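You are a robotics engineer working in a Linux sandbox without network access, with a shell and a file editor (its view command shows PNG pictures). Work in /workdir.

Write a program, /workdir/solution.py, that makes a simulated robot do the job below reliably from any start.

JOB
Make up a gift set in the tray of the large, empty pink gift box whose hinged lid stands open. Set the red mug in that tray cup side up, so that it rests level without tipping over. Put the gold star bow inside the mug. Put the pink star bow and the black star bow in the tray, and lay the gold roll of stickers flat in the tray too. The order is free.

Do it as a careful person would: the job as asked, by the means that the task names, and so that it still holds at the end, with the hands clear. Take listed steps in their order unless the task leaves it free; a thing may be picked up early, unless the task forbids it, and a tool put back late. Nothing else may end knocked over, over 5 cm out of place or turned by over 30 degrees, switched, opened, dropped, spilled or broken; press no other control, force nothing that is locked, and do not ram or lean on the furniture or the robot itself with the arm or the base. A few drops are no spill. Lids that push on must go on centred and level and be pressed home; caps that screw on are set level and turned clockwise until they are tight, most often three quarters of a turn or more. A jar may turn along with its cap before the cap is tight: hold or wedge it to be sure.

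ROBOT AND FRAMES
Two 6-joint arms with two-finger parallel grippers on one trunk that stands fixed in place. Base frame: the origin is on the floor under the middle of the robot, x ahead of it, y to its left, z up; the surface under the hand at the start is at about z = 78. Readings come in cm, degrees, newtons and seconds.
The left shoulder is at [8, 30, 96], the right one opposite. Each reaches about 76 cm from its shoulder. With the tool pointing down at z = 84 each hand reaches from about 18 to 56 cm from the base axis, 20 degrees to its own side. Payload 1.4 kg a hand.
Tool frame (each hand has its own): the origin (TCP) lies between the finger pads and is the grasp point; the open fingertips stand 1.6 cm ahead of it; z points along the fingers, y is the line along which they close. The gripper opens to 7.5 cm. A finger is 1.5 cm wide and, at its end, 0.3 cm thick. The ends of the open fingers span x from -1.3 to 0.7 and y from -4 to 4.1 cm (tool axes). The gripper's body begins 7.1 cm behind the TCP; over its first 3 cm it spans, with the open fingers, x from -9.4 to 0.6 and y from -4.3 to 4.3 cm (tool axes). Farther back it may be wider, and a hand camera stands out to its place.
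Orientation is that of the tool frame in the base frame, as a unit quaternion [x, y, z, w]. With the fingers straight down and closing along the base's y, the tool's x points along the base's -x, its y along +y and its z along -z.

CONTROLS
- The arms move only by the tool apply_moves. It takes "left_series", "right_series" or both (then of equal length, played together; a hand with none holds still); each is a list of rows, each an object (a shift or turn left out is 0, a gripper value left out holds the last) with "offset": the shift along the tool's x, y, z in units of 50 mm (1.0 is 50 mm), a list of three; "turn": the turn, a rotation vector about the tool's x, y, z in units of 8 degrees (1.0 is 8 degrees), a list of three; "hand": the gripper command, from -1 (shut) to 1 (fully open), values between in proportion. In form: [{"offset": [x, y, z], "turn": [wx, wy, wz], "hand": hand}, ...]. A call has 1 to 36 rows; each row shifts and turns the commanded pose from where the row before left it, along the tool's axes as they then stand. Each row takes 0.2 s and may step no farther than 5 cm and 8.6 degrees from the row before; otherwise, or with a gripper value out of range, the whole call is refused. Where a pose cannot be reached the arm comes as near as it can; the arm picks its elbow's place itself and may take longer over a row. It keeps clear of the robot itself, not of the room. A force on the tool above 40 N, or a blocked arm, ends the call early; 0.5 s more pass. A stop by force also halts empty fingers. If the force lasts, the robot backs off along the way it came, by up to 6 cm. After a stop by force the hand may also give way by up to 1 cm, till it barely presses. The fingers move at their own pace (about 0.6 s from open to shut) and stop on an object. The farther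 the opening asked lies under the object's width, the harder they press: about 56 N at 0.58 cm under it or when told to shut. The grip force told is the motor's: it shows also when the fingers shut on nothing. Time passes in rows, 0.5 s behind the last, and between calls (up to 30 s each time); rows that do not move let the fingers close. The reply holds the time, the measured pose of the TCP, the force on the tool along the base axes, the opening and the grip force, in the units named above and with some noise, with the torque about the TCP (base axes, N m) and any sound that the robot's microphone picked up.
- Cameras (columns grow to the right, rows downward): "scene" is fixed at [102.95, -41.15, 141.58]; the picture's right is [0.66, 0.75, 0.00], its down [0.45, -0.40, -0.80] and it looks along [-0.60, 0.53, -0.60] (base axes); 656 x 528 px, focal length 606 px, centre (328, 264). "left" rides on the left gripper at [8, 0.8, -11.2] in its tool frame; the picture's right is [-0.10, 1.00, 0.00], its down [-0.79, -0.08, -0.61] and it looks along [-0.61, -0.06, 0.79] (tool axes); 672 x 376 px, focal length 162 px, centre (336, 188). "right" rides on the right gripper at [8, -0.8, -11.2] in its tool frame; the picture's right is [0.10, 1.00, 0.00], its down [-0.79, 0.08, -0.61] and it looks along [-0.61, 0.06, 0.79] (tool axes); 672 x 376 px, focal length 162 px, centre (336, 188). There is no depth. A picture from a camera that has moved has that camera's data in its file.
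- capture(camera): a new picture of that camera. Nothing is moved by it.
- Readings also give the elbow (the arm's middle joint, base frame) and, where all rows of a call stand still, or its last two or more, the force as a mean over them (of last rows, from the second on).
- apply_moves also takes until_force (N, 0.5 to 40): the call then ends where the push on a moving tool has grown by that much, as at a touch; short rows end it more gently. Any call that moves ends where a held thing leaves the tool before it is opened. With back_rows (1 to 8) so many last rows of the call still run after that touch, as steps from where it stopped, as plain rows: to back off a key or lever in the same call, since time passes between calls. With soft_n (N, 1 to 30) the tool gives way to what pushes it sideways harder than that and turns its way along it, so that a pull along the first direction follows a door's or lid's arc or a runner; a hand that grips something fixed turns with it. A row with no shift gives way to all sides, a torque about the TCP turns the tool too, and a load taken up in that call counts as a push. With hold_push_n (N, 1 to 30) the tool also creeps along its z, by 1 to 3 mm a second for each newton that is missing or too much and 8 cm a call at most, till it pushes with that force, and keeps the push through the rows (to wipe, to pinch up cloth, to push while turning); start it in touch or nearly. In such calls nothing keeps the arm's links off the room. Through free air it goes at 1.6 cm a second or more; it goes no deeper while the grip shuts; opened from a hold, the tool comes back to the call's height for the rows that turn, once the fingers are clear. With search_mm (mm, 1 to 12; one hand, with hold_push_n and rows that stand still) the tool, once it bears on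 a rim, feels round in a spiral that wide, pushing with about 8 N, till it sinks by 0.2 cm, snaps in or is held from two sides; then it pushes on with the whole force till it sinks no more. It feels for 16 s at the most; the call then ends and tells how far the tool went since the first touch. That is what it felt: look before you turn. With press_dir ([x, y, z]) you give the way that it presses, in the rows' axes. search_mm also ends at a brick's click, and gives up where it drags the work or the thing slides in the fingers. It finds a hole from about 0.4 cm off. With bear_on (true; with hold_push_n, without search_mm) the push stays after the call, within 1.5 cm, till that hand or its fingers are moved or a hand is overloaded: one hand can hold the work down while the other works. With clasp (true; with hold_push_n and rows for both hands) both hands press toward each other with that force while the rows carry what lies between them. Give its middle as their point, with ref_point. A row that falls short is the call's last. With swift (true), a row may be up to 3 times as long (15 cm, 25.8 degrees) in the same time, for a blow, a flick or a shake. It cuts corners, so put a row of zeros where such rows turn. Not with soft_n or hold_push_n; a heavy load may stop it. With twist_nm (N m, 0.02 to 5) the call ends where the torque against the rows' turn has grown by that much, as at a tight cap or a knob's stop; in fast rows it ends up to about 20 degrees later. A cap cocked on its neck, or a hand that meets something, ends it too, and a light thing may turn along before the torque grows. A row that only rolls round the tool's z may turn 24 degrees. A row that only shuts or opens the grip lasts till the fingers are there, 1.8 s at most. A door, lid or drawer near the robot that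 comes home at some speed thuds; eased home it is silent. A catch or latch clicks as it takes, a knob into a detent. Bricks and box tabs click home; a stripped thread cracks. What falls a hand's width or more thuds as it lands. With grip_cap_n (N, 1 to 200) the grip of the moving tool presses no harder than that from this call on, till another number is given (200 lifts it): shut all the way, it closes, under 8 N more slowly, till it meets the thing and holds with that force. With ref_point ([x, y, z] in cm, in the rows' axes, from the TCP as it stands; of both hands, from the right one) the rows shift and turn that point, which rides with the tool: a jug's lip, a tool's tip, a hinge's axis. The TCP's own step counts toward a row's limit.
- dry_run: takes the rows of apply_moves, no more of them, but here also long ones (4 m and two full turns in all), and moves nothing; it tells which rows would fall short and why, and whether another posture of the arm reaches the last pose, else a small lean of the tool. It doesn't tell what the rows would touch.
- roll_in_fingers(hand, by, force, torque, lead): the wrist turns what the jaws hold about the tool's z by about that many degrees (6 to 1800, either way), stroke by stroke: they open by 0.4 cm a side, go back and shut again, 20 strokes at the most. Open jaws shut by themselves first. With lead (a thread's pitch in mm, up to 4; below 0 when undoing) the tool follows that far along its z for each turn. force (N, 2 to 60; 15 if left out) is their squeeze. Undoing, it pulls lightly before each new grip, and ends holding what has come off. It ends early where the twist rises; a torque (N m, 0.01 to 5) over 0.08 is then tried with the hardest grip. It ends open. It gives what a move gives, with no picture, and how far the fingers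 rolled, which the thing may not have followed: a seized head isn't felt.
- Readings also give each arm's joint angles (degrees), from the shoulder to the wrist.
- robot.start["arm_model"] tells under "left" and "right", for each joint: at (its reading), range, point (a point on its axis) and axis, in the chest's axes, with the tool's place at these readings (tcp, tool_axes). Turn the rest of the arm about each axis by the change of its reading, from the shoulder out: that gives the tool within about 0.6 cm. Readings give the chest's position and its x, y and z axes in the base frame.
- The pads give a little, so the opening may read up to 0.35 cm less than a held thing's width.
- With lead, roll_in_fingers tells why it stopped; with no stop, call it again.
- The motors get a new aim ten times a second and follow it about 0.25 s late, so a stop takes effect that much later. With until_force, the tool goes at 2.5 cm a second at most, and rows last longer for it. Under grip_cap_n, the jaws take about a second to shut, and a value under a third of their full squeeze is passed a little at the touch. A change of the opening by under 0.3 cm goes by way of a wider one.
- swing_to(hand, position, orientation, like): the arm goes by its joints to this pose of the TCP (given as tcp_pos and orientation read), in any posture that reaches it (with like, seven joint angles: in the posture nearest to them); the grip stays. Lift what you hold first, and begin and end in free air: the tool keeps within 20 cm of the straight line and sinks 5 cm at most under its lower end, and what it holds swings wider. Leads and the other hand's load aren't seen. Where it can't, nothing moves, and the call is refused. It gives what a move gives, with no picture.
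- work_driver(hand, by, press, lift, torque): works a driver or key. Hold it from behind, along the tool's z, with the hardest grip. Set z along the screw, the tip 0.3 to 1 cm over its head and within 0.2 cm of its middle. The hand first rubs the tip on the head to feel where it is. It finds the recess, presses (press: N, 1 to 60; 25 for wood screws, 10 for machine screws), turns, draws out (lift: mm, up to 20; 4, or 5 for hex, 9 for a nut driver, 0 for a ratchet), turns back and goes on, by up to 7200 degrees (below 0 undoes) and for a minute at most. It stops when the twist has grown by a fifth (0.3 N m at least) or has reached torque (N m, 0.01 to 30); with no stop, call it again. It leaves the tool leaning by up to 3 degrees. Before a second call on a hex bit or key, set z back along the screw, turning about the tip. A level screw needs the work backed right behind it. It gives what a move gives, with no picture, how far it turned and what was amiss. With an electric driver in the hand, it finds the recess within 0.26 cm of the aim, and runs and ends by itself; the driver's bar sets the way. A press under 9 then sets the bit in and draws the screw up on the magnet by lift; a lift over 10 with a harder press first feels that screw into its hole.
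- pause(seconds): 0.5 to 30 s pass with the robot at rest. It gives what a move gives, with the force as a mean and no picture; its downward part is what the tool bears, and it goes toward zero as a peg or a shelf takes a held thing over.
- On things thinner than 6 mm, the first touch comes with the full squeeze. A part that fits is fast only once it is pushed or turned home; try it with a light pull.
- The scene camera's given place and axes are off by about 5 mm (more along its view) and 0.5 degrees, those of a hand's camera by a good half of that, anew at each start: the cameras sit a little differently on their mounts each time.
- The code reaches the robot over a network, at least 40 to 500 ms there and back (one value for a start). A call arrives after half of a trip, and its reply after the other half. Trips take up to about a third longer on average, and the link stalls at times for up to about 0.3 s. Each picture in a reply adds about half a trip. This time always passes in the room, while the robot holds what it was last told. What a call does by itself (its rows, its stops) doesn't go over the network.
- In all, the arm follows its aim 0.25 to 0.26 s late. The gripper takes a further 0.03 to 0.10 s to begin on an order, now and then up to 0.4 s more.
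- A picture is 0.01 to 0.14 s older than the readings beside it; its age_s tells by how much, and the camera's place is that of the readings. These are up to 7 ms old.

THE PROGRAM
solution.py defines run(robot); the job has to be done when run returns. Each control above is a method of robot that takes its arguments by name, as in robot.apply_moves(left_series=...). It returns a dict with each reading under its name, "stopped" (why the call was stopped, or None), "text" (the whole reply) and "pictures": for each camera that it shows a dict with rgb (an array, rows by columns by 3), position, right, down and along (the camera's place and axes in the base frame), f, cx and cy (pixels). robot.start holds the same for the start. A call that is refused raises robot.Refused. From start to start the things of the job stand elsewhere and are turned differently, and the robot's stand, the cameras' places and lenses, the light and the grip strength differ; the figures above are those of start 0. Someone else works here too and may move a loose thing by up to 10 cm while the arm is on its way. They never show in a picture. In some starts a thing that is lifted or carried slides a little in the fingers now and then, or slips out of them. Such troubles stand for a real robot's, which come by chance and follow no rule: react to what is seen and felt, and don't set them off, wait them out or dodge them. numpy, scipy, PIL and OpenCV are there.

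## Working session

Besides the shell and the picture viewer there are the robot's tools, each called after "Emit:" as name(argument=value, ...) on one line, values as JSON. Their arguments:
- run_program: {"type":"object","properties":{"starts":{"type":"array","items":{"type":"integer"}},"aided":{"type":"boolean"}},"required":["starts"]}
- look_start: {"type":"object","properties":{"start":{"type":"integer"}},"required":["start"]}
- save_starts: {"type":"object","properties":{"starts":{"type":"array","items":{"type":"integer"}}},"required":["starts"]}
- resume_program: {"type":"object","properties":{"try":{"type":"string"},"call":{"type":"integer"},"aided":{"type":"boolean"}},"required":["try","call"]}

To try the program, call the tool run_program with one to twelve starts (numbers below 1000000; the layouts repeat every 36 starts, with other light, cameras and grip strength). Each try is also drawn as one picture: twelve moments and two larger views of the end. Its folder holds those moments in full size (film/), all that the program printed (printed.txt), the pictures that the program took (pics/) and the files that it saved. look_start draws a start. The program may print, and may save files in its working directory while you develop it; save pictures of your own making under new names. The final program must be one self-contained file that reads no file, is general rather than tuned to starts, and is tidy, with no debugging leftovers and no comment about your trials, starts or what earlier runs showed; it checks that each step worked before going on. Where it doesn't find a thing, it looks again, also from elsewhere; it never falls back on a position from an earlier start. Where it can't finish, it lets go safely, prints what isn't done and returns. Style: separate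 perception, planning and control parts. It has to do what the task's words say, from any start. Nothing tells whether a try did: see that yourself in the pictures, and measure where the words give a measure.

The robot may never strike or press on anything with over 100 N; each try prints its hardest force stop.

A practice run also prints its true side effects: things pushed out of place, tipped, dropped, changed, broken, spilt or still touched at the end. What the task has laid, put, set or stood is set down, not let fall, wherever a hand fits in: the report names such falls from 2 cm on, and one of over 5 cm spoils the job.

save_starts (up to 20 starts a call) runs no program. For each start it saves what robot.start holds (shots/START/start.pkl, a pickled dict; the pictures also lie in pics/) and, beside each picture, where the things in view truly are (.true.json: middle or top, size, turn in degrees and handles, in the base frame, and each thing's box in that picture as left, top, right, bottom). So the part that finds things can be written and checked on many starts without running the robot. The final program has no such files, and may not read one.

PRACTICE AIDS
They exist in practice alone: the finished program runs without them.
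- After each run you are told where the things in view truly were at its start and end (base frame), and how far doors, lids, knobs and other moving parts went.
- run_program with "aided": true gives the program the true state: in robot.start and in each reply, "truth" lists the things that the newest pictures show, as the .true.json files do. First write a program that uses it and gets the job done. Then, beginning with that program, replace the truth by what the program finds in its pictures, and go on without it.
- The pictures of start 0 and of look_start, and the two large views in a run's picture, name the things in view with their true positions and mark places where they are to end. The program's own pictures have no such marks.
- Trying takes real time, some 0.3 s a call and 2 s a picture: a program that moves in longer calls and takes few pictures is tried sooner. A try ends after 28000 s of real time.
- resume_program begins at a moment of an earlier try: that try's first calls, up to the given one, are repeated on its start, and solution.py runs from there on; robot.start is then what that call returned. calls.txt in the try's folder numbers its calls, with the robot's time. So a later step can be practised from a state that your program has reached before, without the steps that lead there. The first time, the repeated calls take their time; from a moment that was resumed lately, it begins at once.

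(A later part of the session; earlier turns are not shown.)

View /workdir/v/a.png

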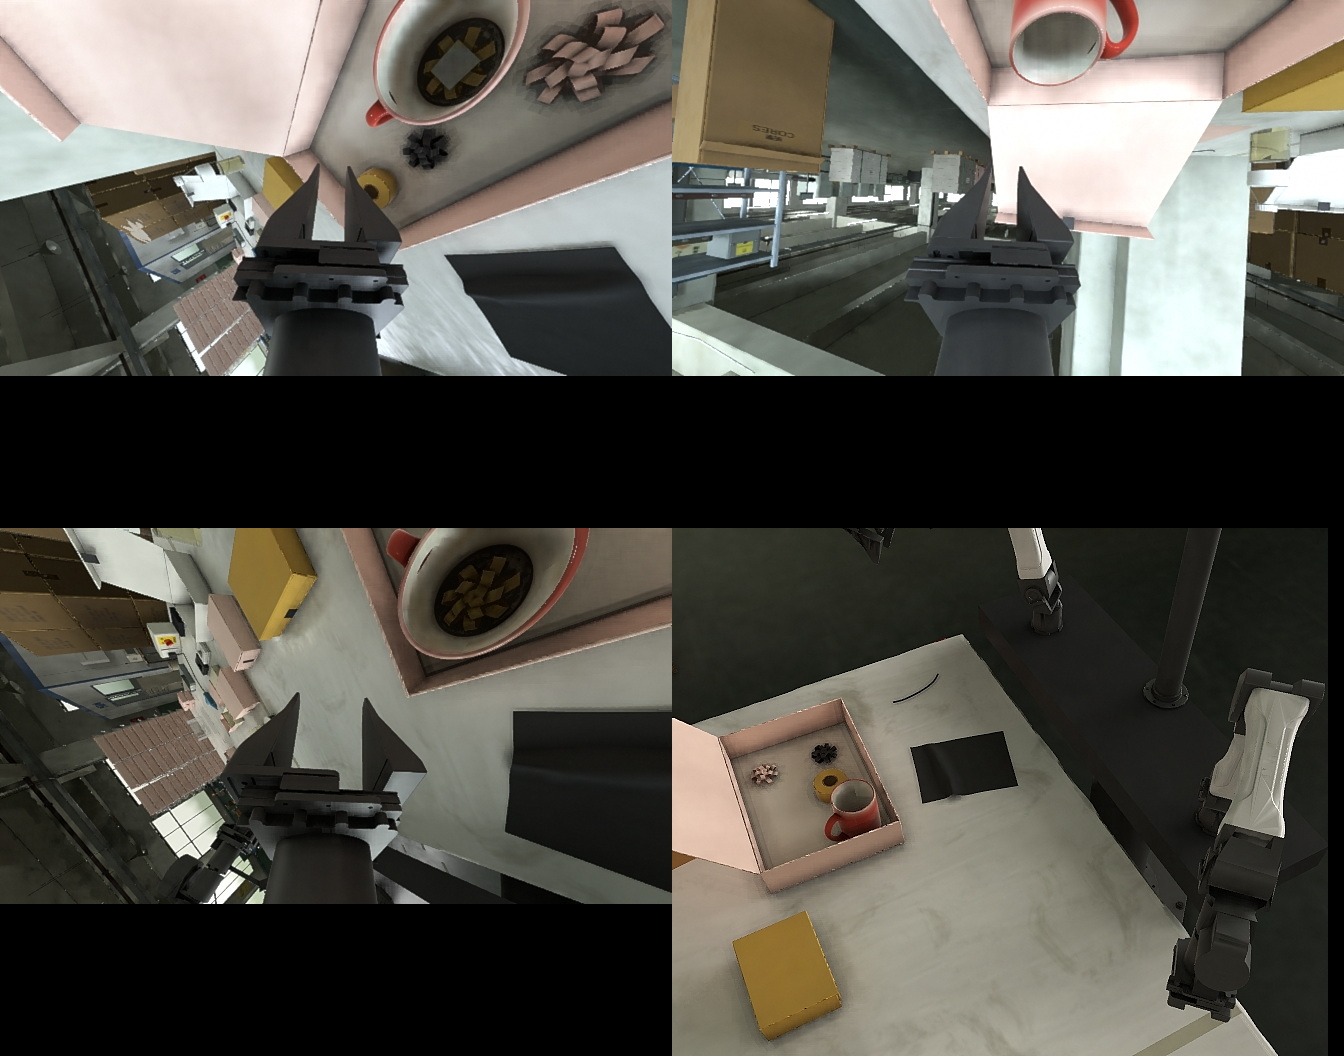

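View /workdir/v/inmug.png

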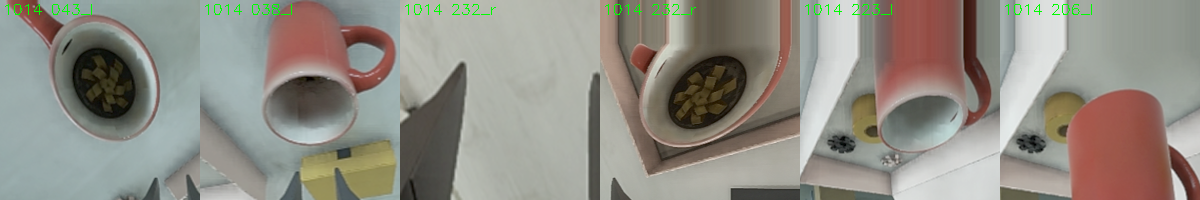

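View /workdir/runs/049_start1015/film.png

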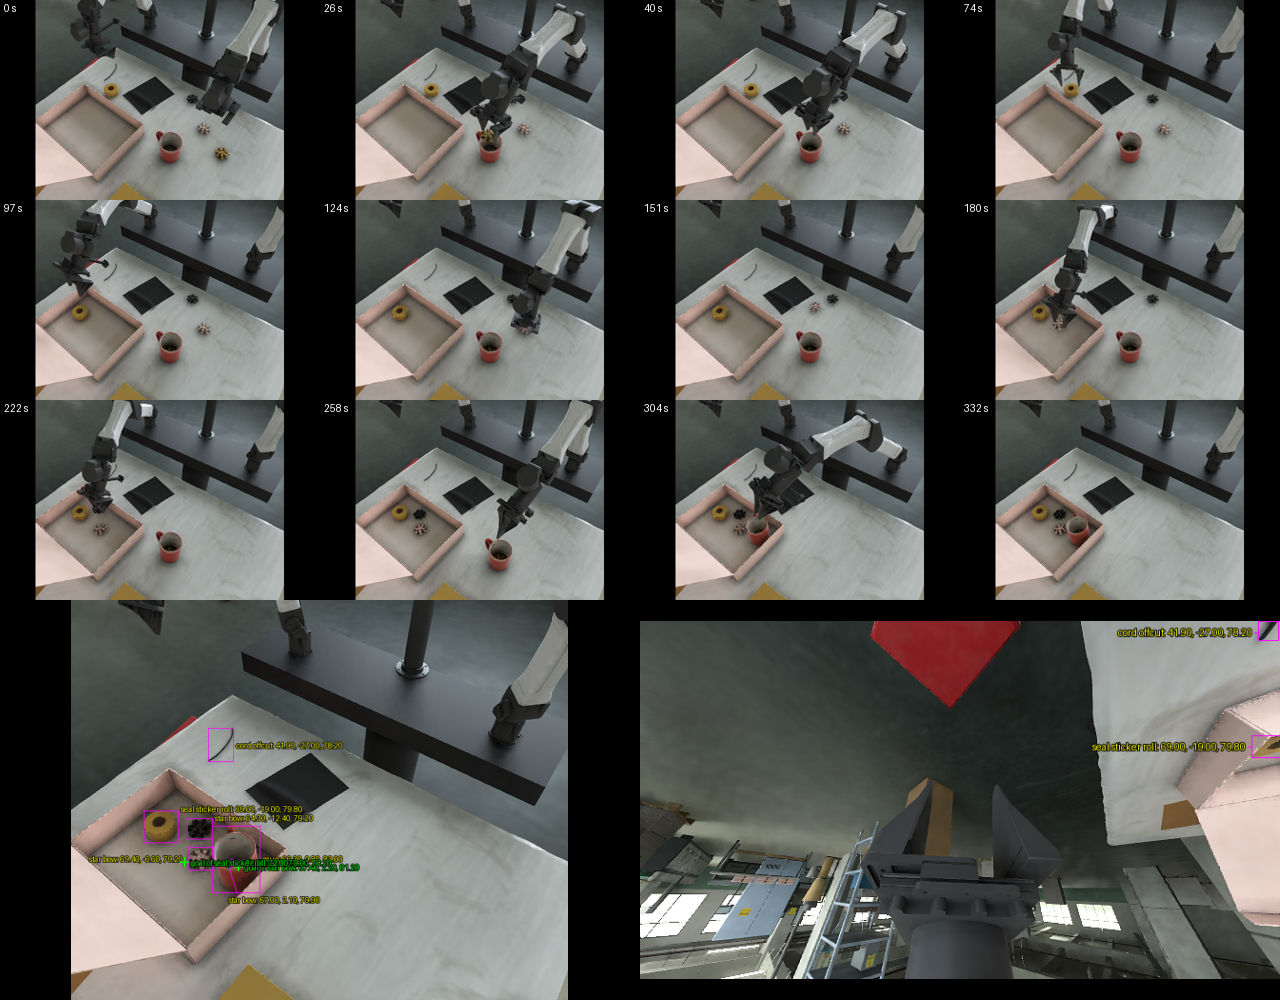

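Emit:
run_program(starts=[1024,1025,1026,1027,1028,1029,1030,1031,1032,1033,1034,1035])

```text
start 1024: the program ran to its end; ended at 361 s after 224 calls; force stops 0; side effects: none; picture: runs/050_start1024/film.png
truly, at the start (base frame, cm): mug middle [59.2, 18.4, 82.7], turned 172.0 degrees; pink large magnetic gift box tray top [72.0, -9.0, 78.2], turned -92.0 degrees; star bow middle [47.7, 16.1, 78.9], turned 152.0 degrees; star bow middle [37.2, 15.5, 78.9], turned -105.0 degrees; star bow middle [29.3, 35.2, 78.9], turned -5.0 degrees; seal sticker roll middle [38.6, -22.1, 79.5], turned -91.0 degrees; cord offcut middle [41.9, -27.0, 78.2]; black rag middle [42.4, -3.0, 78.2]; ribbon spool middle [63.0, 59.0, 79.4], turned -164.0 degrees; large magnetic gift box middle [72.0, -9.0, 81.5], turned -92.0 degrees; gold magnetic gift box ribbon tab middle [80.8, 25.0, 79.3], turned to 0.0 degrees (shut -150.0, open 150.0)
truly, at the end (base frame, cm): mug middle [68.7, 1.0, 83.0], turned -143.0 degrees; pink large magnetic gift box tray top [72.0, -9.0, 78.2], turned -92.0 degrees; star bow middle [70.4, 2.2, 79.9], turned -173.0 degrees; star bow middle [64.8, -14.1, 79.2], turned -163.0 degrees; star bow middle [68.7, -19.8, 79.2], turned -123.0 degrees; seal sticker roll middle [69.3, -7.4, 79.8], turned -106.0 degrees; cord offcut middle [41.9, -27.0, 78.2]; ribbon spool middle [63.0, 59.0, 79.4], turned -164.0 degrees; sliding gift box middle [61.0, 75.0, 80.2], turned -180.0 degrees
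truly, parts that move: gold magnetic gift box ribbon tab turns from -150 (shut) to 150 (open) degrees: 0 at the start, 0 to 0 on the way, 0 at the end; gold magnetic gift box lid turns from 0 (shut) to 125 (open) degrees: -0 at the start, -0 to -0 on the way, -0 at the end; pink sliding gift box ribbon tab turns from -150 (shut) to 150 (open) degrees: -0 at the start, -0 to -0 on the way, -0 at the end; pink large magnetic gift box lid turns from 0 (shut) to 125 (open) degrees: 125 at the start, 125 to 125 on the way, 125 at the end; pink sliding gift box drawer slides from 0 (shut) to 100 (open) mm: -0 at the start, -0 to -0 on the way, -0 at the end; pink large magnetic gift box ribbon tab turns from -150 (shut) to 150 (open) degrees: -124.6 at the start, -124.6 to -124.6 on the way, -124.6 at the end
Setback: the gold star bow is not where it was
The gift set is made up.

start 1025: the program ran to its end; ended at 332 s after 208 calls; force stops 0; side effects: star bow was let fall 2 cm into its place; picture: runs/050_start1025/film.png
truly, at the start (base frame, cm): mug middle [70.3, 26.0, 82.7], turned 47.0 degrees; pink large magnetic gift box tray top [77.0, -14.0, 78.2], turned -92.0 degrees; star bow middle [54.6, 25.4, 78.9], turned 136.0 degrees; star bow middle [51.1, 5.6, 78.9], turned 65.0 degrees; star bow middle [43.6, 16.7, 78.9], turned -7.0 degrees; seal sticker roll middle [47.8, -24.5, 79.5], turned 38.0 degrees; cord offcut middle [46.9, -32.0, 78.2]; black rag middle [47.4, -8.0, 78.2]; ribbon spool middle [68.0, 54.0, 79.4], turned -164.0 degrees; large magnetic gift box middle [77.0, -14.0, 81.5], turned -92.0 degrees
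truly, at the end (base frame, cm): mug middle [72.8, -5.3, 83.0], turned -16.0 degrees; pink large magnetic gift box tray top [77.0, -14.0, 78.2], turned -92.0 degrees; star bow middle [71.3, -5.4, 79.9], turned 94.0 degrees; star bow middle [74.2, -11.7, 79.2], turned 41.0 degrees; star bow middle [70.2, -17.4, 79.2], turned -49.0 degrees; seal sticker roll middle [72.6, -25.2, 79.8], turned 15.0 degrees; cord offcut middle [46.9, -32.0, 78.2]; sliding gift box middle [66.0, 70.0, 80.2], turned -180.0 degrees; ribbon spool middle [68.0, 54.0, 79.4], turned -164.0 degrees
truly, parts that move: gold magnetic gift box lid turns from 0 (shut) to 125 (open) degrees: -0 at the start, -0 to -0 on the way, -0 at the end; pink sliding gift box ribbon tab turns from -150 (shut) to 150 (open) degrees: -0 at the start, -0 to -0 on the way, -0 at the end; pink sliding gift box drawer slides from 0 (shut) to 100 (open) mm: -0 at the start, -0 to -0 on the way, -0 at the end; pink large magnetic gift box lid turns from 0 (shut) to 125 (open) degrees: 125 at the start, 125 to 125 on the way, 125 at the end; pink large magnetic gift box ribbon tab turns from -150 (shut) to 150 (open) degrees: -124.6 at the start, -124.6 to -124.6 on the way, -124.6 at the end; gold magnetic gift box ribbon tab turns from -150 (shut) to 150 (open) degrees: 0 at the start, 0 to 0 on the way, 0 at the end
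The gift set is made up.

start 1026: the program ran to its end; ended at 321 s after 195 calls; force stops 0; side effects: none; picture: runs/050_start1026/film.png
truly, at the start (base frame, cm): mug middle [53.2, 22.7, 82.7], turned 118.0 degrees; pink large magnetic gift box tray top [67.0, -14.0, 78.2], turned -92.0 degrees; star bow middle [28.0, 27.6, 78.9], turned 4.0 degrees; star bow middle [47.3, 10.4, 78.9], turned -66.0 degrees; star bow middle [27.5, 17.8, 78.9], turned -111.0 degrees; seal sticker roll middle [32.2, -25.3, 79.5], turned 107.0 degrees; cord offcut middle [36.9, -32.0, 78.2]; black rag middle [37.4, -8.0, 78.2]; ribbon spool middle [58.0, 54.0, 79.4], turned -164.0 degrees; large magnetic gift box middle [67.0, -14.0, 81.5], turned -92.0 degrees; gold magnetic gift box ribbon tab middle [75.8, 20.0, 79.3], turned to 0.0 degrees (shut -150.0, open 150.0); pink sliding gift box ribbon tab middle [78.4, 44.0, 80.3], turned to -0.0 degrees (shut -150.0, open 150.0); gold magnetic gift box lid middle [80.8, 20.0, 82.9], turned to -0.0 degrees (shut 0.0, open 125.0); sliding gift box middle [56.0, 70.0, 80.2], turned -180.0 degrees; magnetic gift box middle [82.0, 20.0, 80.5], turned -90.0 degrees
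truly, at the end (base frame, cm): mug middle [62.3, -4.6, 83.0], turned 69.0 degrees; pink large magnetic gift box tray top [67.0, -14.0, 78.2], turned -92.0 degrees; star bow middle [62.9, -14.6, 79.2], turned -97.0 degrees; star bow middle [61.1, -23.0, 79.2], turned -170.0 degrees; seal sticker roll middle [73.1, -21.3, 79.8], turned 65.0 degrees; cord offcut middle [36.9, -32.0, 78.2]; ribbon spool middle [58.0, 54.0, 79.4], turned -164.0 degrees; sliding gift box middle [56.0, 70.0, 80.2], turned -180.0 degrees; smoothing block middle [56.0, 87.0, 79.1], turned -100.0 degrees
truly, parts that move: gold magnetic gift box ribbon tab turns from -150 (shut) to 150 (open) degrees: 0 at the start, 0 to 0 on the way, 0 at the end; pink sliding gift box ribbon tab turns from -150 (shut) to 150 (open) degrees: -0 at the start, -0 to -0 on the way, -0 at the end; gold magnetic gift box lid turns from 0 (shut) to 125 (open) degrees: -0 at the start, -0 to -0 on the way, -0 at the end; pink sliding gift box drawer slides from 0 (shut) to 100 (open) mm: -0 at the start, -0 to -0 on the way, -0 at the end; pink large magnetic gift box lid turns from 0 (shut) to 125 (open) degrees: 125 at the start, 125 to 125 on the way, 125 at the end; pink large magnetic gift box ribbon tab turns from -150 (shut) to 150 (open) degrees: -124.6 at the start, -124.6 to -124.6 on the way, -124.6 at the end; pink magnetic gift box ribbon tab turns from -150 (shut) to 150 (open) degrees: 0 at the start, 0 to 0 on the way, 0 at the end
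Setback: the gold star bow is not where it was
The gift set is made up.

start 1027: the program ran to its end; ended at 295 s after 169 calls; force stops 0; side effects: none; picture: runs/050_start1027/film.png
truly, at the start (base frame, cm): mug middle [58.5, -25.2, 82.7], turned -121.0 degrees; pink large magnetic gift box tray top [51.6, -57.3, 78.2], turned -137.0 degrees; star bow middle [63.8, -12.2, 78.9], turned -61.0 degrees; star bow middle [40.9, -19.2, 78.9], turned -29.0 degrees; star bow middle [50.2, 1.3, 78.9], turned -12.0 degrees; seal sticker roll middle [27.6, -45.7, 79.5], turned -179.0 degrees; black rag middle [34.9, -32.1, 78.2]; cord offcut middle [17.6, -48.7, 78.2]; large magnetic gift box middle [51.6, -57.3, 81.5], turned -137.0 degrees; gold magnetic gift box ribbon tab middle [81.8, -39.4, 79.3], turned to 0.0 degrees (shut -150.0, open 150.0)
truly, at the end (base frame, cm): mug middle [50.2, -57.2, 83.0], turned -161.0 degrees; pink large magnetic gift box tray top [51.6, -57.3, 78.2], turned -137.0 degrees; star bow middle [51.8, -56.2, 79.9], turned -96.0 degrees; star bow middle [41.0, -59.2, 79.2], turned -84.0 degrees; star bow middle [47.8, -66.7, 79.2], turned -87.0 degrees; seal sticker roll middle [54.2, -47.6, 79.8], turned 155.0 degrees; cord offcut middle [17.6, -48.7, 78.2]; large magnetic gift box middle [51.6, -57.3, 81.5], turned -137.0 degrees; black rag middle [34.9, -32.1, 78.2]; pink large magnetic gift box lid middle [65.8, -72.5, 96.8], turned to 125.0 degrees (shut 0.0, open 125.0)
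truly, parts that move: gold magnetic gift box ribbon tab turns from -150 (shut) to 150 (open) degrees: 0 at the start, 0 to 0 on the way, 0 at the end; pink large magnetic gift box lid turns from 0 (shut) to 125 (open) degrees: 125 at the start, 125 to 125 on the way, 125 at the end; gold magnetic gift box lid turns from 0 (shut) to 125 (open) degrees: -0 at the start, -0 to -0 on the way, -0 at the end; pink sliding gift box ribbon tab turns from -150 (shut) to 150 (open) degrees: -0 at the start, -0 to -0 on the way, -0 at the end; pink large magnetic gift box ribbon tab turns from -150 (shut) to 150 (open) degrees: -124.6 at the start, -124.6 to -124.6 on the way, -124.6 at the end
The gift set is made up.

start 1028: the program ran to its end; ended at 415 s after 180 calls; force stops 0; side effects: mug tipped; picture: runs/050_start1028/film.png
truly, at the start (base frame, cm): mug middle [64.0, -16.0, 82.7], turned 118.0 degrees; pink large magnetic gift box tray top [72.0, -49.0, 78.2], turned -92.0 degrees; star bow middle [55.1, -0.2, 78.9], turned 69.0 degrees; star bow middle [49.7, -20.9, 78.9], turned -115.0 degrees; star bow middle [33.8, -24.0, 78.9], turned 75.0 degrees; seal sticker roll middle [39.0, -56.3, 79.5], turned -86.0 degrees; black rag middle [42.4, -43.0, 78.2]; sliding gift box middle [61.0, 35.0, 80.2], turned -180.0 degrees; ribbon spool middle [63.0, 19.0, 79.4], turned -164.0 degrees; smoothing block middle [61.0, 52.0, 79.1], turned -100.0 degrees; pink magnetic gift box ribbon tab middle [73.3, 33.0, 79.6], turned to 0.0 degrees (shut -150.0, open 150.0); large magnetic gift box middle [72.0, -49.0, 81.5], turned -92.0 degrees; cord offcut middle [41.9, -67.0, 78.2]; pink magnetic gift box lid middle [79.6, 33.0, 83.9], turned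 to -0.0 degrees (shut 0.0, open 125.0); magnetic gift box middle [81.0, 33.0, 81.0], turned -90.0 degrees; gold magnetic gift box ribbon tab middle [80.8, -15.0, 79.3], turned to 0.0 degrees (shut -150.0, open 150.0)
truly, at the end (base frame, cm): mug middle [68.8, -18.6, 81.1], turned 149.0 degrees; pink large magnetic gift box tray top [72.0, -49.0, 78.2], turned -92.0 degrees; star bow middle [69.1, -21.2, 81.0], turned 151.0 degrees; star bow middle [69.5, -38.2, 79.2], turned -107.0 degrees; star bow middle [64.6, -43.7, 79.2], turned 72.0 degrees; seal sticker roll middle [68.2, -50.2, 79.8], turned -6.0 degrees; black rag middle [42.4, -43.0, 78.2]; cord offcut middle [41.9, -67.0, 78.2]; smoothing block middle [61.0, 52.0, 79.1], turned -100.0 degrees; sliding gift box middle [61.0, 35.0, 80.2], turned -180.0 degrees; large magnetic gift box middle [72.0, -49.0, 81.5], turned -92.0 degrees
truly, parts that move: pink magnetic gift box ribbon tab turns from -150 (shut) to 150 (open) degrees: 0 at the start, 0 to 0 on the way, 0 at the end; pink magnetic gift box lid turns from 0 (shut) to 125 (open) degrees: -0 at the start, -0 to -0 on the way, -0 at the end; gold magnetic gift box ribbon tab turns from -150 (shut) to 150 (open) degrees: 0 at the start, 0 to 0 on the way, 0 at the end; pink sliding gift box ribbon tab turns from -150 (shut) to 150 (open) degrees: -0 at the start, -0 to -0 on the way, -0 at the end; gold magnetic gift box lid turns from 0 (shut) to 125 (open) degrees: -0 at the start, -0 to -0 on the way, -0 at the end; pink sliding gift box drawer slides from 0 (shut) to 100 (open) mm: -0 at the start, -0 to -0 on the way, -0 at the end; pink large magnetic gift box lid turns from 0 (shut) to 125 (open) degrees: 125 at the start, 125 to 125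 on the way, 125 at the end; pink large magnetic gift box ribbon tab turns from -150 (shut) to 150 (open) degrees: -124.6 at the start, -124.6 to -124.6 on the way, -124.6 at the end
Setback: the red mug slipped out
Setback: the right arm was stopped: stopped in row 1 (right hand): the held thing left the tool; the commanded pose is now the measured one
Not done: red mug

start 1029: the program ran to its end; ended at 367 s after 208 calls; force stops 0; side effects: none; picture: runs/050_start1029/film.png
truly, at the start (base frame, cm): mug middle [65.6, 19.9, 82.7], turned -158.0 degrees; pink large magnetic gift box tray top [77.0, -14.0, 78.2], turned -92.0 degrees; star bow middle [49.4, 38.6, 78.9], turned 42.0 degrees; star bow middle [54.1, 10.6, 78.9], turned -24.0 degrees; star bow middle [34.8, 11.6, 78.9], turned -61.0 degrees; seal sticker roll middle [45.1, -23.3, 79.5], turned -67.0 degrees; cord offcut middle [46.9, -32.0, 78.2]; black rag middle [47.4, -8.0, 78.2]; ribbon spool middle [68.0, 54.0, 79.4], turned -164.0 degrees; large magnetic gift box middle [77.0, -14.0, 81.5], turned -92.0 degrees
truly, at the end (base frame, cm): mug middle [69.6, -5.8, 83.0], turned 81.0 degrees; pink large magnetic gift box tray top [77.0, -14.0, 78.2], turned -92.0 degrees; star bow middle [72.9, -20.4, 79.2], turned -56.0 degrees; star bow middle [73.6, -26.4, 79.2], turned -131.0 degrees; seal sticker roll middle [74.3, -13.7, 79.8], turned -83.0 degrees; cord offcut middle [46.9, -32.0, 78.2]; ribbon spool middle [68.0, 54.0, 79.4], turned -164.0 degrees
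truly, parts that move: pink magnetic gift box ribbon tab turns from -150 (shut) to 150 (open) degrees: 0 at the start, 0 to 0 on the way, 0 at the end; gold magnetic gift box ribbon tab turns from -150 (shut) to 150 (open) degrees: 0 at the start, 0 to 0 on the way, 0 at the end; gold magnetic gift box lid turns from 0 (shut) to 125 (open) degrees: -0 at the start, -0 to -0 on the way, -0 at the end; pink sliding gift box drawer slides from 0 (shut) to 100 (open) mm: -0 at the start, -0 to -0 on the way, -0 at the end; pink sliding gift box ribbon tab turns from -150 (shut) to 150 (open) degrees: -0 at the start, -0 to -0 on the way, -0 at the end; pink large magnetic gift box lid turns from 0 (shut) to 125 (open) degrees: 125 at the start, 125 to 125 on the way, 125 at the end; pink large magnetic gift box ribbon tab turns from -150 (shut) to 150 (open) degrees: -124.6 at the start, -124.6 to -124.6 on the way, -124.6 at the end
The gift set is made up.

start 1030: the program ran to its end; ended at 369 s after 186 calls; force stops 0; side effects: none; picture: runs/050_start1030/film.png
truly, at the start (base frame, cm): mug middle [57.0, 18.9, 82.7], turned 34.0 degrees; pink large magnetic gift box tray top [72.0, -14.0, 78.2], turned -92.0 degrees; star bow middle [47.3, 29.3, 78.9], turned 180.0 degrees; star bow middle [30.5, 13.6, 78.9], turned -154.0 degrees; star bow middle [38.1, 27.4, 78.9], turned 98.0 degrees; seal sticker roll middle [31.5, -23.1, 79.5], turned -48.0 degrees; cord offcut middle [41.9, -32.0, 78.2]; black rag middle [42.4, -8.0, 78.2]; ribbon spool middle [63.0, 54.0, 79.4], turned -164.0 degrees; large magnetic gift box middle [72.0, -14.0, 81.5], turned -92.0 degrees; gold magnetic gift box ribbon tab middle [80.8, 20.0, 79.3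], turned to 0.0 degrees (shut -150.0, open 150.0)
truly, at the end (base frame, cm): mug middle [66.2, -1.8, 83.0], turned 7.0 degrees; pink large magnetic gift box tray top [72.0, -14.0, 78.2], turned -92.0 degrees; star bow middle [63.7, -1.9, 79.9], turned 139.0 degrees; star bow middle [69.7, -19.2, 79.2], turned 164.0 degrees; star bow middle [67.5, -26.0, 79.2], turned 12.0 degrees; seal sticker roll middle [67.7, -11.3, 79.8], turned -84.0 degrees; cord offcut middle [41.9, -32.0, 78.2]; ribbon spool middle [63.0, 54.0, 79.4], turned -164.0 degrees; sliding gift box middle [61.0, 70.0, 80.2], turned -180.0 degrees
truly, parts that move: gold magnetic gift box ribbon tab turns from -150 (shut) to 150 (open) degrees: 0 at the start, 0 to 0 on the way, 0 at the end; pink sliding gift box ribbon tab turns from -150 (shut) to 150 (open) degrees: -0 at the start, -0 to -0 on the way, -0 at the end; gold magnetic gift box lid turns from 0 (shut) to 125 (open) degrees: -0 at the start, -0 to -0 on the way, -0 at the end; pink sliding gift box drawer slides from 0 (shut) to 100 (open) mm: -0 at the start, -0 to -0 on the way, -0 at the end; pink magnetic gift box ribbon tab turns from -150 (shut) to 150 (open) degrees: 0 at the start, 0 to 0 on the way, 0 at the end; pink large magnetic gift box lid turns from 0 (shut) to 125 (open) degrees: 125 at the start, 125 to 125 on the way, 125 at the end; pink large magnetic gift box ribbon tab turns from -150 (shut) to 150 (open) degrees: -124.6 at the start, -124.6 to -124.6 on the way, -124.6 at the end; pink magnetic gift box lid turns from 0 (shut) to 125 (open) degrees: -0 at the start, -0 to -0 on the way, -0 at the end
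Setback: the gold star bow is not where it was
The gift set is made up.

start 1031: the program ran to its end; ended at 381 s after 196 calls; force stops 0; side effects: none; picture: runs/050_start1031/film.png
truly, at the start (base frame, cm): mug middle [63.2, 19.7, 82.7], turned -159.0 degrees; pink large magnetic gift box tray top [67.0, -9.0, 78.2], turned -92.0 degrees; star bow middle [38.1, 42.5, 78.9], turned 169.0 degrees; star bow middle [35.5, 14.8, 78.9], turned -116.0 degrees; star bow middle [38.9, 33.9, 78.9], turned 23.0 degrees; seal sticker roll middle [26.9, -21.3, 79.5], turned 98.0 degrees; cord offcut middle [36.9, -27.0, 78.2]; black rag middle [37.4, -3.0, 78.2]; ribbon spool middle [58.0, 59.0, 79.4], turned -164.0 degrees; large magnetic gift box middle [67.0, -9.0, 81.5], turned -92.0 degrees; gold magnetic gift box ribbon tab middle [75.8, 25.0, 79.3], turned to 0.0 degrees (shut -150.0, open 150.0); gold magnetic gift box lid middle [80.8, 25.0, 82.9], turned to -0.0 degrees (shut 0.0, open 125.0); magnetic gift box middle [82.0, 25.0, 80.5], turned -90.0 degrees; pink sliding gift box ribbon tab middle [78.4, 49.0, 80.3], turned to -0.0 degrees (shut -150.0, open 150.0)
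truly, at the end (base frame, cm): mug middle [62.5, 1.7, 83.0], turned -155.0 degrees; pink large magnetic gift box tray top [67.0, -9.0, 78.2], turned -92.0 degrees; star bow middle [64.4, 2.5, 79.9], turned 141.0 degrees; star bow middle [73.0, -18.4, 79.2], turned -122.0 degrees; star bow middle [61.1, -17.9, 79.2], turned -101.0 degrees; seal sticker roll middle [62.8, -8.8, 79.8], turned 58.0 degrees; ribbon spool middle [58.0, 59.0, 79.4], turned -164.0 degrees; cord offcut middle [36.9, -27.0, 78.2]; sliding gift box middle [56.0, 75.0, 80.2], turned -180.0 degrees
truly, parts that move: gold magnetic gift box ribbon tab turns from -150 (shut) to 150 (open) degrees: 0 at the start, 0 to 0 on the way, 0 at the end; gold magnetic gift box lid turns from 0 (shut) to 125 (open) degrees: -0 at the start, -0 to -0 on the way, -0 at the end; pink sliding gift box ribbon tab turns from -150 (shut) to 150 (open) degrees: -0 at the start, -0 to -0 on the way, -0 at the end; pink magnetic gift box ribbon tab turns from -150 (shut) to 150 (open) degrees: 0 at the start, 0 to 0 on the way, 0 at the end; pink sliding gift box drawer slides from 0 (shut) to 100 (open) mm: -0 at the start, -0 to -0 on the way, -0 at the end; pink large magnetic gift box lid turns from 0 (shut) to 125 (open) degrees: 125 at the start, 125 to 125 on the way, 125 at the end; pink large magnetic gift box ribbon tab turns from -150 (shut) to 150 (open) degrees: -124.6 at the start, -124.6 to -124.6 on the way, -124.6 at the end; pink magnetic gift box lid turns from 0 (shut) to 125 (open) degrees: -0 at the start, -0 to -0 on the way, -0 at the end
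Setback: the black star bow is not where it was
The gift set is made up.

start 1032: the program ran to its end; ended at 341 s after 190 calls; force stops 0; side effects: none; picture: runs/050_start1032/film.png
truly, at the start (base frame, cm): mug middle [56.2, 31.0, 82.7], turned 99.0 degrees; pink large magnetic gift box tray top [72.0, -9.0, 78.2], turned -92.0 degrees; star bow middle [50.2, 43.7, 78.9], turned -98.0 degrees; star bow middle [42.3, 23.2, 78.9], turned -14.0 degrees; star bow middle [34.5, 16.1, 78.9], turned 15.0 degrees; seal sticker roll middle [54.1, -20.0, 79.5], turned 6.0 degrees; cord offcut middle [41.9, -27.0, 78.2]; black rag middle [42.4, -3.0, 78.2]; large magnetic gift box middle [72.0, -9.0, 81.5], turned -92.0 degrees
truly, at the end (base frame, cm): mug middle [67.6, 2.5, 83.0], turned 24.0 degrees; pink large magnetic gift box tray top [72.0, -9.0, 78.2], turned -92.0 degrees; star bow middle [69.6, -6.9, 79.2], turned -67.0 degrees; star bow middle [64.7, -14.0, 79.2], turned -48.0 degrees; seal sticker roll middle [69.2, -18.9, 79.8], turned -13.0 degrees; cord offcut middle [41.9, -27.0, 78.2]
truly, parts that move: pink sliding gift box ribbon tab turns from -150 (shut) to 150 (open) degrees: -0 at the start, -0 to -0 on the way, -0 at the end; gold magnetic gift box ribbon tab turns from -150 (shut) to 150 (open) degrees: 0 at the start, 0 to 0 on the way, 0 at the end; gold magnetic gift box lid turns from 0 (shut) to 125 (open) degrees: -0 at the start, -0 to -0 on the way, -0 at the end; pink magnetic gift box lid turns from 0 (shut) to 125 (open) degrees: -0 at the start, -0 to -0 on the way, -0 at the end; pink sliding gift box drawer slides from 0 (shut) to 100 (open) mm: -0 at the start, -0 to -0 on the way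, -0 at the end; pink large magnetic gift box lid turns from 0 (shut) to 125 (open) degrees: 125 at the start, 125 to 125 on the way, 125 at the end; pink large magnetic gift box ribbon tab turns from -150 (shut) to 150 (open) degrees: -124.6 at the start, -124.6 to -124.6 on the way, -124.6 at the end
Setback: the gold roll of stickers is not where it was
The gift set is made up.

start 1033: the program ran to its end; ended at 424 s after 243 calls; force stops 0; side effects: none; picture: runs/050_start1033/film.png
truly, at the start (base frame, cm): mug middle [57.6, 18.4, 82.7], turned 2.0 degrees; pink large magnetic gift box tray top [67.0, -14.0, 78.2], turned -92.0 degrees; star bow middle [32.4, 34.1, 78.9], turned 40.0 degrees; star bow middle [32.1, 11.8, 78.9], turned -4.0 degrees; star bow middle [23.0, 27.9, 79.0], turned 32.0 degrees; seal sticker roll middle [35.5, -24.1, 79.5], turned -53.0 degrees; cord offcut middle [36.9, -32.0, 78.2]; black rag middle [37.4, -8.0, 78.2]; ribbon spool middle [58.0, 54.0, 79.4], turned -164.0 degrees; large magnetic gift box middle [67.0, -14.0, 81.5], turned -92.0 degrees; gold magnetic gift box ribbon tab middle [75.8, 20.0, 79.3], turned to 0.0 degrees (shut -150.0, open 150.0); pink sliding gift box ribbon tab middle [78.4, 44.0, 80.3], turned to -0.0 degrees (shut -150.0, open 150.0); gold magnetic gift box lid middle [80.8, 20.0, 82.9], turned to -0.0 degrees (shut 0.0, open 125.0); sliding gift box middle [56.0, 70.0, 80.2], turned -180.0 degrees; magnetic gift box middle [82.0, 20.0, 80.5], turned -90.0 degrees
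truly, at the end (base frame, cm): mug middle [67.7, -21.2, 83.0], turned -73.0 degrees; pink large magnetic gift box tray top [67.0, -14.0, 78.2], turned -92.0 degrees; star bow middle [59.6, -14.5, 79.2], turned -67.0 degrees; star bow middle [60.6, -23.0, 79.2], turned -56.0 degrees; seal sticker roll middle [63.2, -5.3, 79.8], turned -40.0 degrees; cord offcut middle [36.9, -32.0, 78.2]; ribbon spool middle [58.0, 54.0, 79.4], turned -164.0 degrees; sliding gift box middle [56.0, 70.0, 80.2], turned -180.0 degrees; pink magnetic gift box lid middle [74.6, 68.0, 83.9], turned to -0.0 degrees (shut 0.0, open 125.0)
truly, parts that move: gold magnetic gift box ribbon tab turns from -150 (shut) to 150 (open) degrees: 0 at the start, 0 to 0 on the way, 0 at the end; pink sliding gift box ribbon tab turns from -150 (shut) to 150 (open) degrees: -0 at the start, -0 to -0 on the way, -0 at the end; gold magnetic gift box lid turns from 0 (shut) to 125 (open) degrees: -0 at the start, -0 to -0 on the way, -0 at the end; pink magnetic gift box ribbon tab turns from -150 (shut) to 150 (open) degrees: 0 at the start, 0 to 0 on the way, 0 at the end; pink magnetic gift box lid turns from 0 (shut) to 125 (open) degrees: -0 at the start, -0 to -0 on the way, -0 at the end; pink sliding gift box drawer slides from 0 (shut) to 100 (open) mm: -0 at the start, -0 to -0 on the way, -0 at the end; pink large magnetic gift box lid turns from 0 (shut) to 125 (open) degrees: 125 at the start, 125 to 125 on the way, 125 at the end; pink large magnetic gift box ribbon tab turns from -150 (shut) to 150 (open) degrees: -124.6 at the start, -124.6 to -124.6 on the way, -124.6 at the end
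The gift set is made up.

start 1034: the program ran to its end; ended at 383 s after 203 calls; force stops 0; side effects: none; picture: runs/050_start1034/film.png
truly, at the start (base frame, cm): mug middle [70.1, 29.9, 82.7], turned 13.0 degrees; pink large magnetic gift box tray top [72.0, -9.0, 78.2], turned -92.0 degrees; star bow middle [58.4, 31.6, 78.9], turned -25.0 degrees; star bow middle [35.6, 13.3, 78.9], turned 148.0 degrees; star bow middle [45.9, 32.4, 78.9], turned -9.0 degrees; seal sticker roll middle [46.9, -19.6, 79.5], turned 88.0 degrees; cord offcut middle [41.9, -27.0, 78.2]; black rag middle [42.4, -3.0, 78.2]; ribbon spool middle [63.0, 59.0, 79.4], turned -164.0 degrees; large magnetic gift box middle [72.0, -9.0, 81.5], turned -92.0 degrees; gold magnetic gift box ribbon tab middle [80.8, 25.0, 79.3], turned to 0.0 degrees (shut -150.0, open 150.0)
truly, at the end (base frame, cm): mug middle [67.7, 1.1, 83.0], turned -32.0 degrees; pink large magnetic gift box tray top [72.0, -9.0, 78.2], turned -92.0 degrees; star bow middle [66.4, 1.9, 79.9], turned -67.0 degrees; star bow middle [69.3, -20.0, 79.2], turned 88.0 degrees; star bow middle [64.4, -13.8, 79.2], turned -99.0 degrees; seal sticker roll middle [68.1, -7.7, 79.8], turned 116.0 degrees; ribbon spool middle [63.0, 59.0, 79.4], turned -164.0 degrees; cord offcut middle [41.9, -27.0, 78.2]; sliding gift box middle [61.0, 75.0, 80.2], turned -180.0 degrees
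truly, parts that move: gold magnetic gift box ribbon tab turns from -150 (shut) to 150 (open) degrees: 0 at the start, 0 to 0 on the way, 0 at the end; gold magnetic gift box lid turns from 0 (shut) to 125 (open) degrees: -0 at the start, -0 to -0 on the way, -0 at the end; pink sliding gift box ribbon tab turns from -150 (shut) to 150 (open) degrees: -0 at the start, -0 to -0 on the way, -0 at the end; pink sliding gift box drawer slides from 0 (shut) to 100 (open) mm: -0 at the start, -0 to -0 on the way, -0 at the end; pink large magnetic gift box lid turns from 0 (shut) to 125 (open) degrees: 125 at the start, 125 to 125 on the way, 125 at the end; pink large magnetic gift box ribbon tab turns from -150 (shut) to 150 (open) degrees: -124.6 at the start, -124.6 to -124.6 on the way, -124.6 at the end
The gift set is made up.

start 1035: the program ran to its end; ended at 340 s after 177 calls; force stops 0; side effects: none; picture: runs/050_start1035/film.png
truly, at the start (base frame, cm): mug middle [63.1, 16.8, 82.7], turned -9.0 degrees; pink large magnetic gift box tray top [72.0, -9.0, 78.2], turned -92.0 degrees; star bow middle [42.7, 32.9, 78.9], turned -54.0 degrees; star bow middle [50.2, 9.8, 78.9], turned 168.0 degrees; star bow middle [31.7, 31.6, 78.9], turned 38.0 degrees; seal sticker roll middle [47.4, -22.0, 79.5], turned -180.0 degrees; cord offcut middle [41.9, -27.0, 78.2]; black rag middle [42.4, -3.0, 78.2]; ribbon spool middle [63.0, 59.0, 79.4], turned -164.0 degrees; large magnetic gift box middle [72.0, -9.0, 81.5], turned -92.0 degrees; gold magnetic gift box ribbon tab middle [80.8, 25.0, 79.3], turned to 0.0 degrees (shut -150.0, open 150.0)
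truly, at the end (base frame, cm): mug middle [68.0, 1.1, 83.0], turned -19.0 degrees; pink large magnetic gift box tray top [72.0, -9.0, 78.2], turned -92.0 degrees; star bow middle [65.7, 1.9, 79.9], turned -115.0 degrees; star bow middle [69.1, -19.8, 79.2], turned 113.0 degrees; star bow middle [64.9, -13.9, 79.2], turned -35.0 degrees; seal sticker roll middle [68.1, -7.7, 79.8], turned 168.0 degrees; cord offcut middle [41.9, -27.0, 78.2]; ribbon spool middle [63.0, 59.0, 79.4], turned -164.0 degrees
truly, parts that move: gold magnetic gift box ribbon tab turns from -150 (shut) to 150 (open) degrees: 0 at the start, 0 to 0 on the way, 0 at the end; pink sliding gift box ribbon tab turns from -150 (shut) to 150 (open) degrees: -0 at the start, -0 to -0 on the way, -0 at the end; gold magnetic gift box lid turns from 0 (shut) to 125 (open) degrees: -0 at the start, -0 to -0 on the way, -0 at the end; pink large magnetic gift box lid turns from 0 (shut) to 125 (open) degrees: 125 at the start, 125 to 125 on the way, 125 at the end; pink sliding gift box drawer slides from 0 (shut) to 100 (open) mm: -0 at the start, -0 to -0 on the way, -0 at the end; pink large magnetic gift box ribbon tab turns from -150 (shut) to 150 (open) degrees: -124.6 at the start, -124.6 to -124.6 on the way, -124.6 at the end
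The gift set is made up.
```

```bash
cd /workdir && ls && cmp solution.py final_v3.py && echo same && cat inmug.py && ls -d */050* 2>/dev/null | head -20; ls -d 050* tries/050* 2>/dev/null | head
```

```text
a_mug.py
allplan.sh
bl.sh
bowset.py
build.sh
cal0.pkl
cal1.pkl
calset.pkl
calset.py
crop.py
ctl.py
data.py
devlib.py
e1.py
e10.py
e2.py
e3.py
e4.py
e5.py
e6.py
e7.py
e8.py
e9.py
ed.py
final_v1.py
final_v2.py
final_v3.py
fl.sh
flip.pkl
inmug.py
jumps.py
lastbows.py
layouts.txt
lg.sh
lifts.py
load.py
mkmugset.py
mont.py
mugres.pkl
mugs.py
mugset.pkl
named.pkl
ov.py
pics
pnp0.py
rej.txt
replay.py
runs
shots
slides.py
slides2.py
sm.sh
solution.py
src
src_bak10
src_bak11
src_bak12
src_bak13
src_bak3
src_bak4
src_bak5
src_bak6
src_bak7
src_bak8
src_bak9
st0.pkl
start0
t_1002.py
t_402.py
t_472.py
t_472b.py
t_472c.py
t_472d.py
t_765.py
t_765b.py
t_a.py
t_beam.py
t_bows.py
t_box.py
t_c354.py
t_cal.py
t_cal2.py
t_cal3.py
t_crop.py
t_d.py
t_dims.py
t_err.py
t_fall.py
t_fall2.py
t_fall3.py
t_fall4.py
t_false.py
t_fb.py
t_feat.py
t_flip.py
t_geo.py
t_held.py
t_held2.py
t_held3.py
t_l.py
t_lag.py
t_learn.py
t_like.py
t_map.py
t_maps.py
t_model.py
t_mount.py
t_mug.py
t_mug2.py
t_mug3.py
t_mug4.py
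t_mug5.py
t_named.py
t_plan.py
t_prof.py
t_reach.py
t_rej.py
t_right.py
t_right2.py
t_sing.py
t_sing2.py
t_size.py
t_size2.py
t_size3.py
t_size4.py
t_size5.py
t_slide.py
t_start.py
t_start2.py
t_trav.py
t_trav2.py
t_vp.py
t_wb.py
t_x.py
unused.py
v
x1.py
x_flip.py
x_nocal.py
x_slip.py
x_topple.py
x_trav.py
same
# usage: inmug.py run start:sx,sy:ex,ey ...   crops of the hand pictures that look most steeply into the mug
import sys,glob,json,numpy as np,cv2
run=sys.argv[1]; rows=[]
for a in sys.argv[2:]:
    s,*places=a.split(':'); tiles=[]
    fs=sorted(glob.glob(f'runs/{run}_start{s}/pics/*_left.json')+glob.glob(f'runs/{run}_start{s}/pics/*_right.json'))
    for k,pl in enumerate(places):
        p=np.array([*map(float,pl.split(',')),84.]); c=[]
        for i,f in enumerate(fs):
            if k==0 and i<6 or k==1 and i<len(fs)-5: continue
            j=json.load(open(f)); d=p-np.array(j['position']); l=np.array([j['right'],j['down'],j['along']])@d
            if l[2]<3: continue
            u=np.array([j['cx'],j['cy']])+j['f']*l[:2]/l[2]
            if not(0<u[0]<672 and 0<u[1]<376): continue
            c.append((np.hypot(*d[:2])/-d[2],f,u,j['f']*9/l[2]))
        for _,f,u,r in (sorted(c,key=lambda x:x[0])+[(0,None,0,0)]*3)[:3]:
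            if f is None: tiles.append(np.zeros((200,200,3),np.uint8)); continue
            im=cv2.imread(f[:-4]+'png'); r=int(r)
            t=cv2.resize(cv2.getRectSubPix(im,(2*r,2*r),tuple(map(float,u))),(200,200),interpolation=cv2.INTER_CUBIC)
            t=(255*(t/255.)**0.65).astype(np.uint8)
            cv2.putText(t,f"{s} {f.split('/')[-1][:5]}",(2,14),0,0.5,(0,255,0),1); tiles.append(t)
    rows.append(np.hstack(tiles))
cv2.imwrite('v/inmug.png',np.vstack(rows))
runs/050_start1024
runs/050_start1025
runs/050_start1026
runs/050_start1027
runs/050_start1028
runs/050_start1029
runs/050_start1030
runs/050_start1031
runs/050_start1032
runs/050_start1033
runs/050_start1034
runs/050_start1035
```

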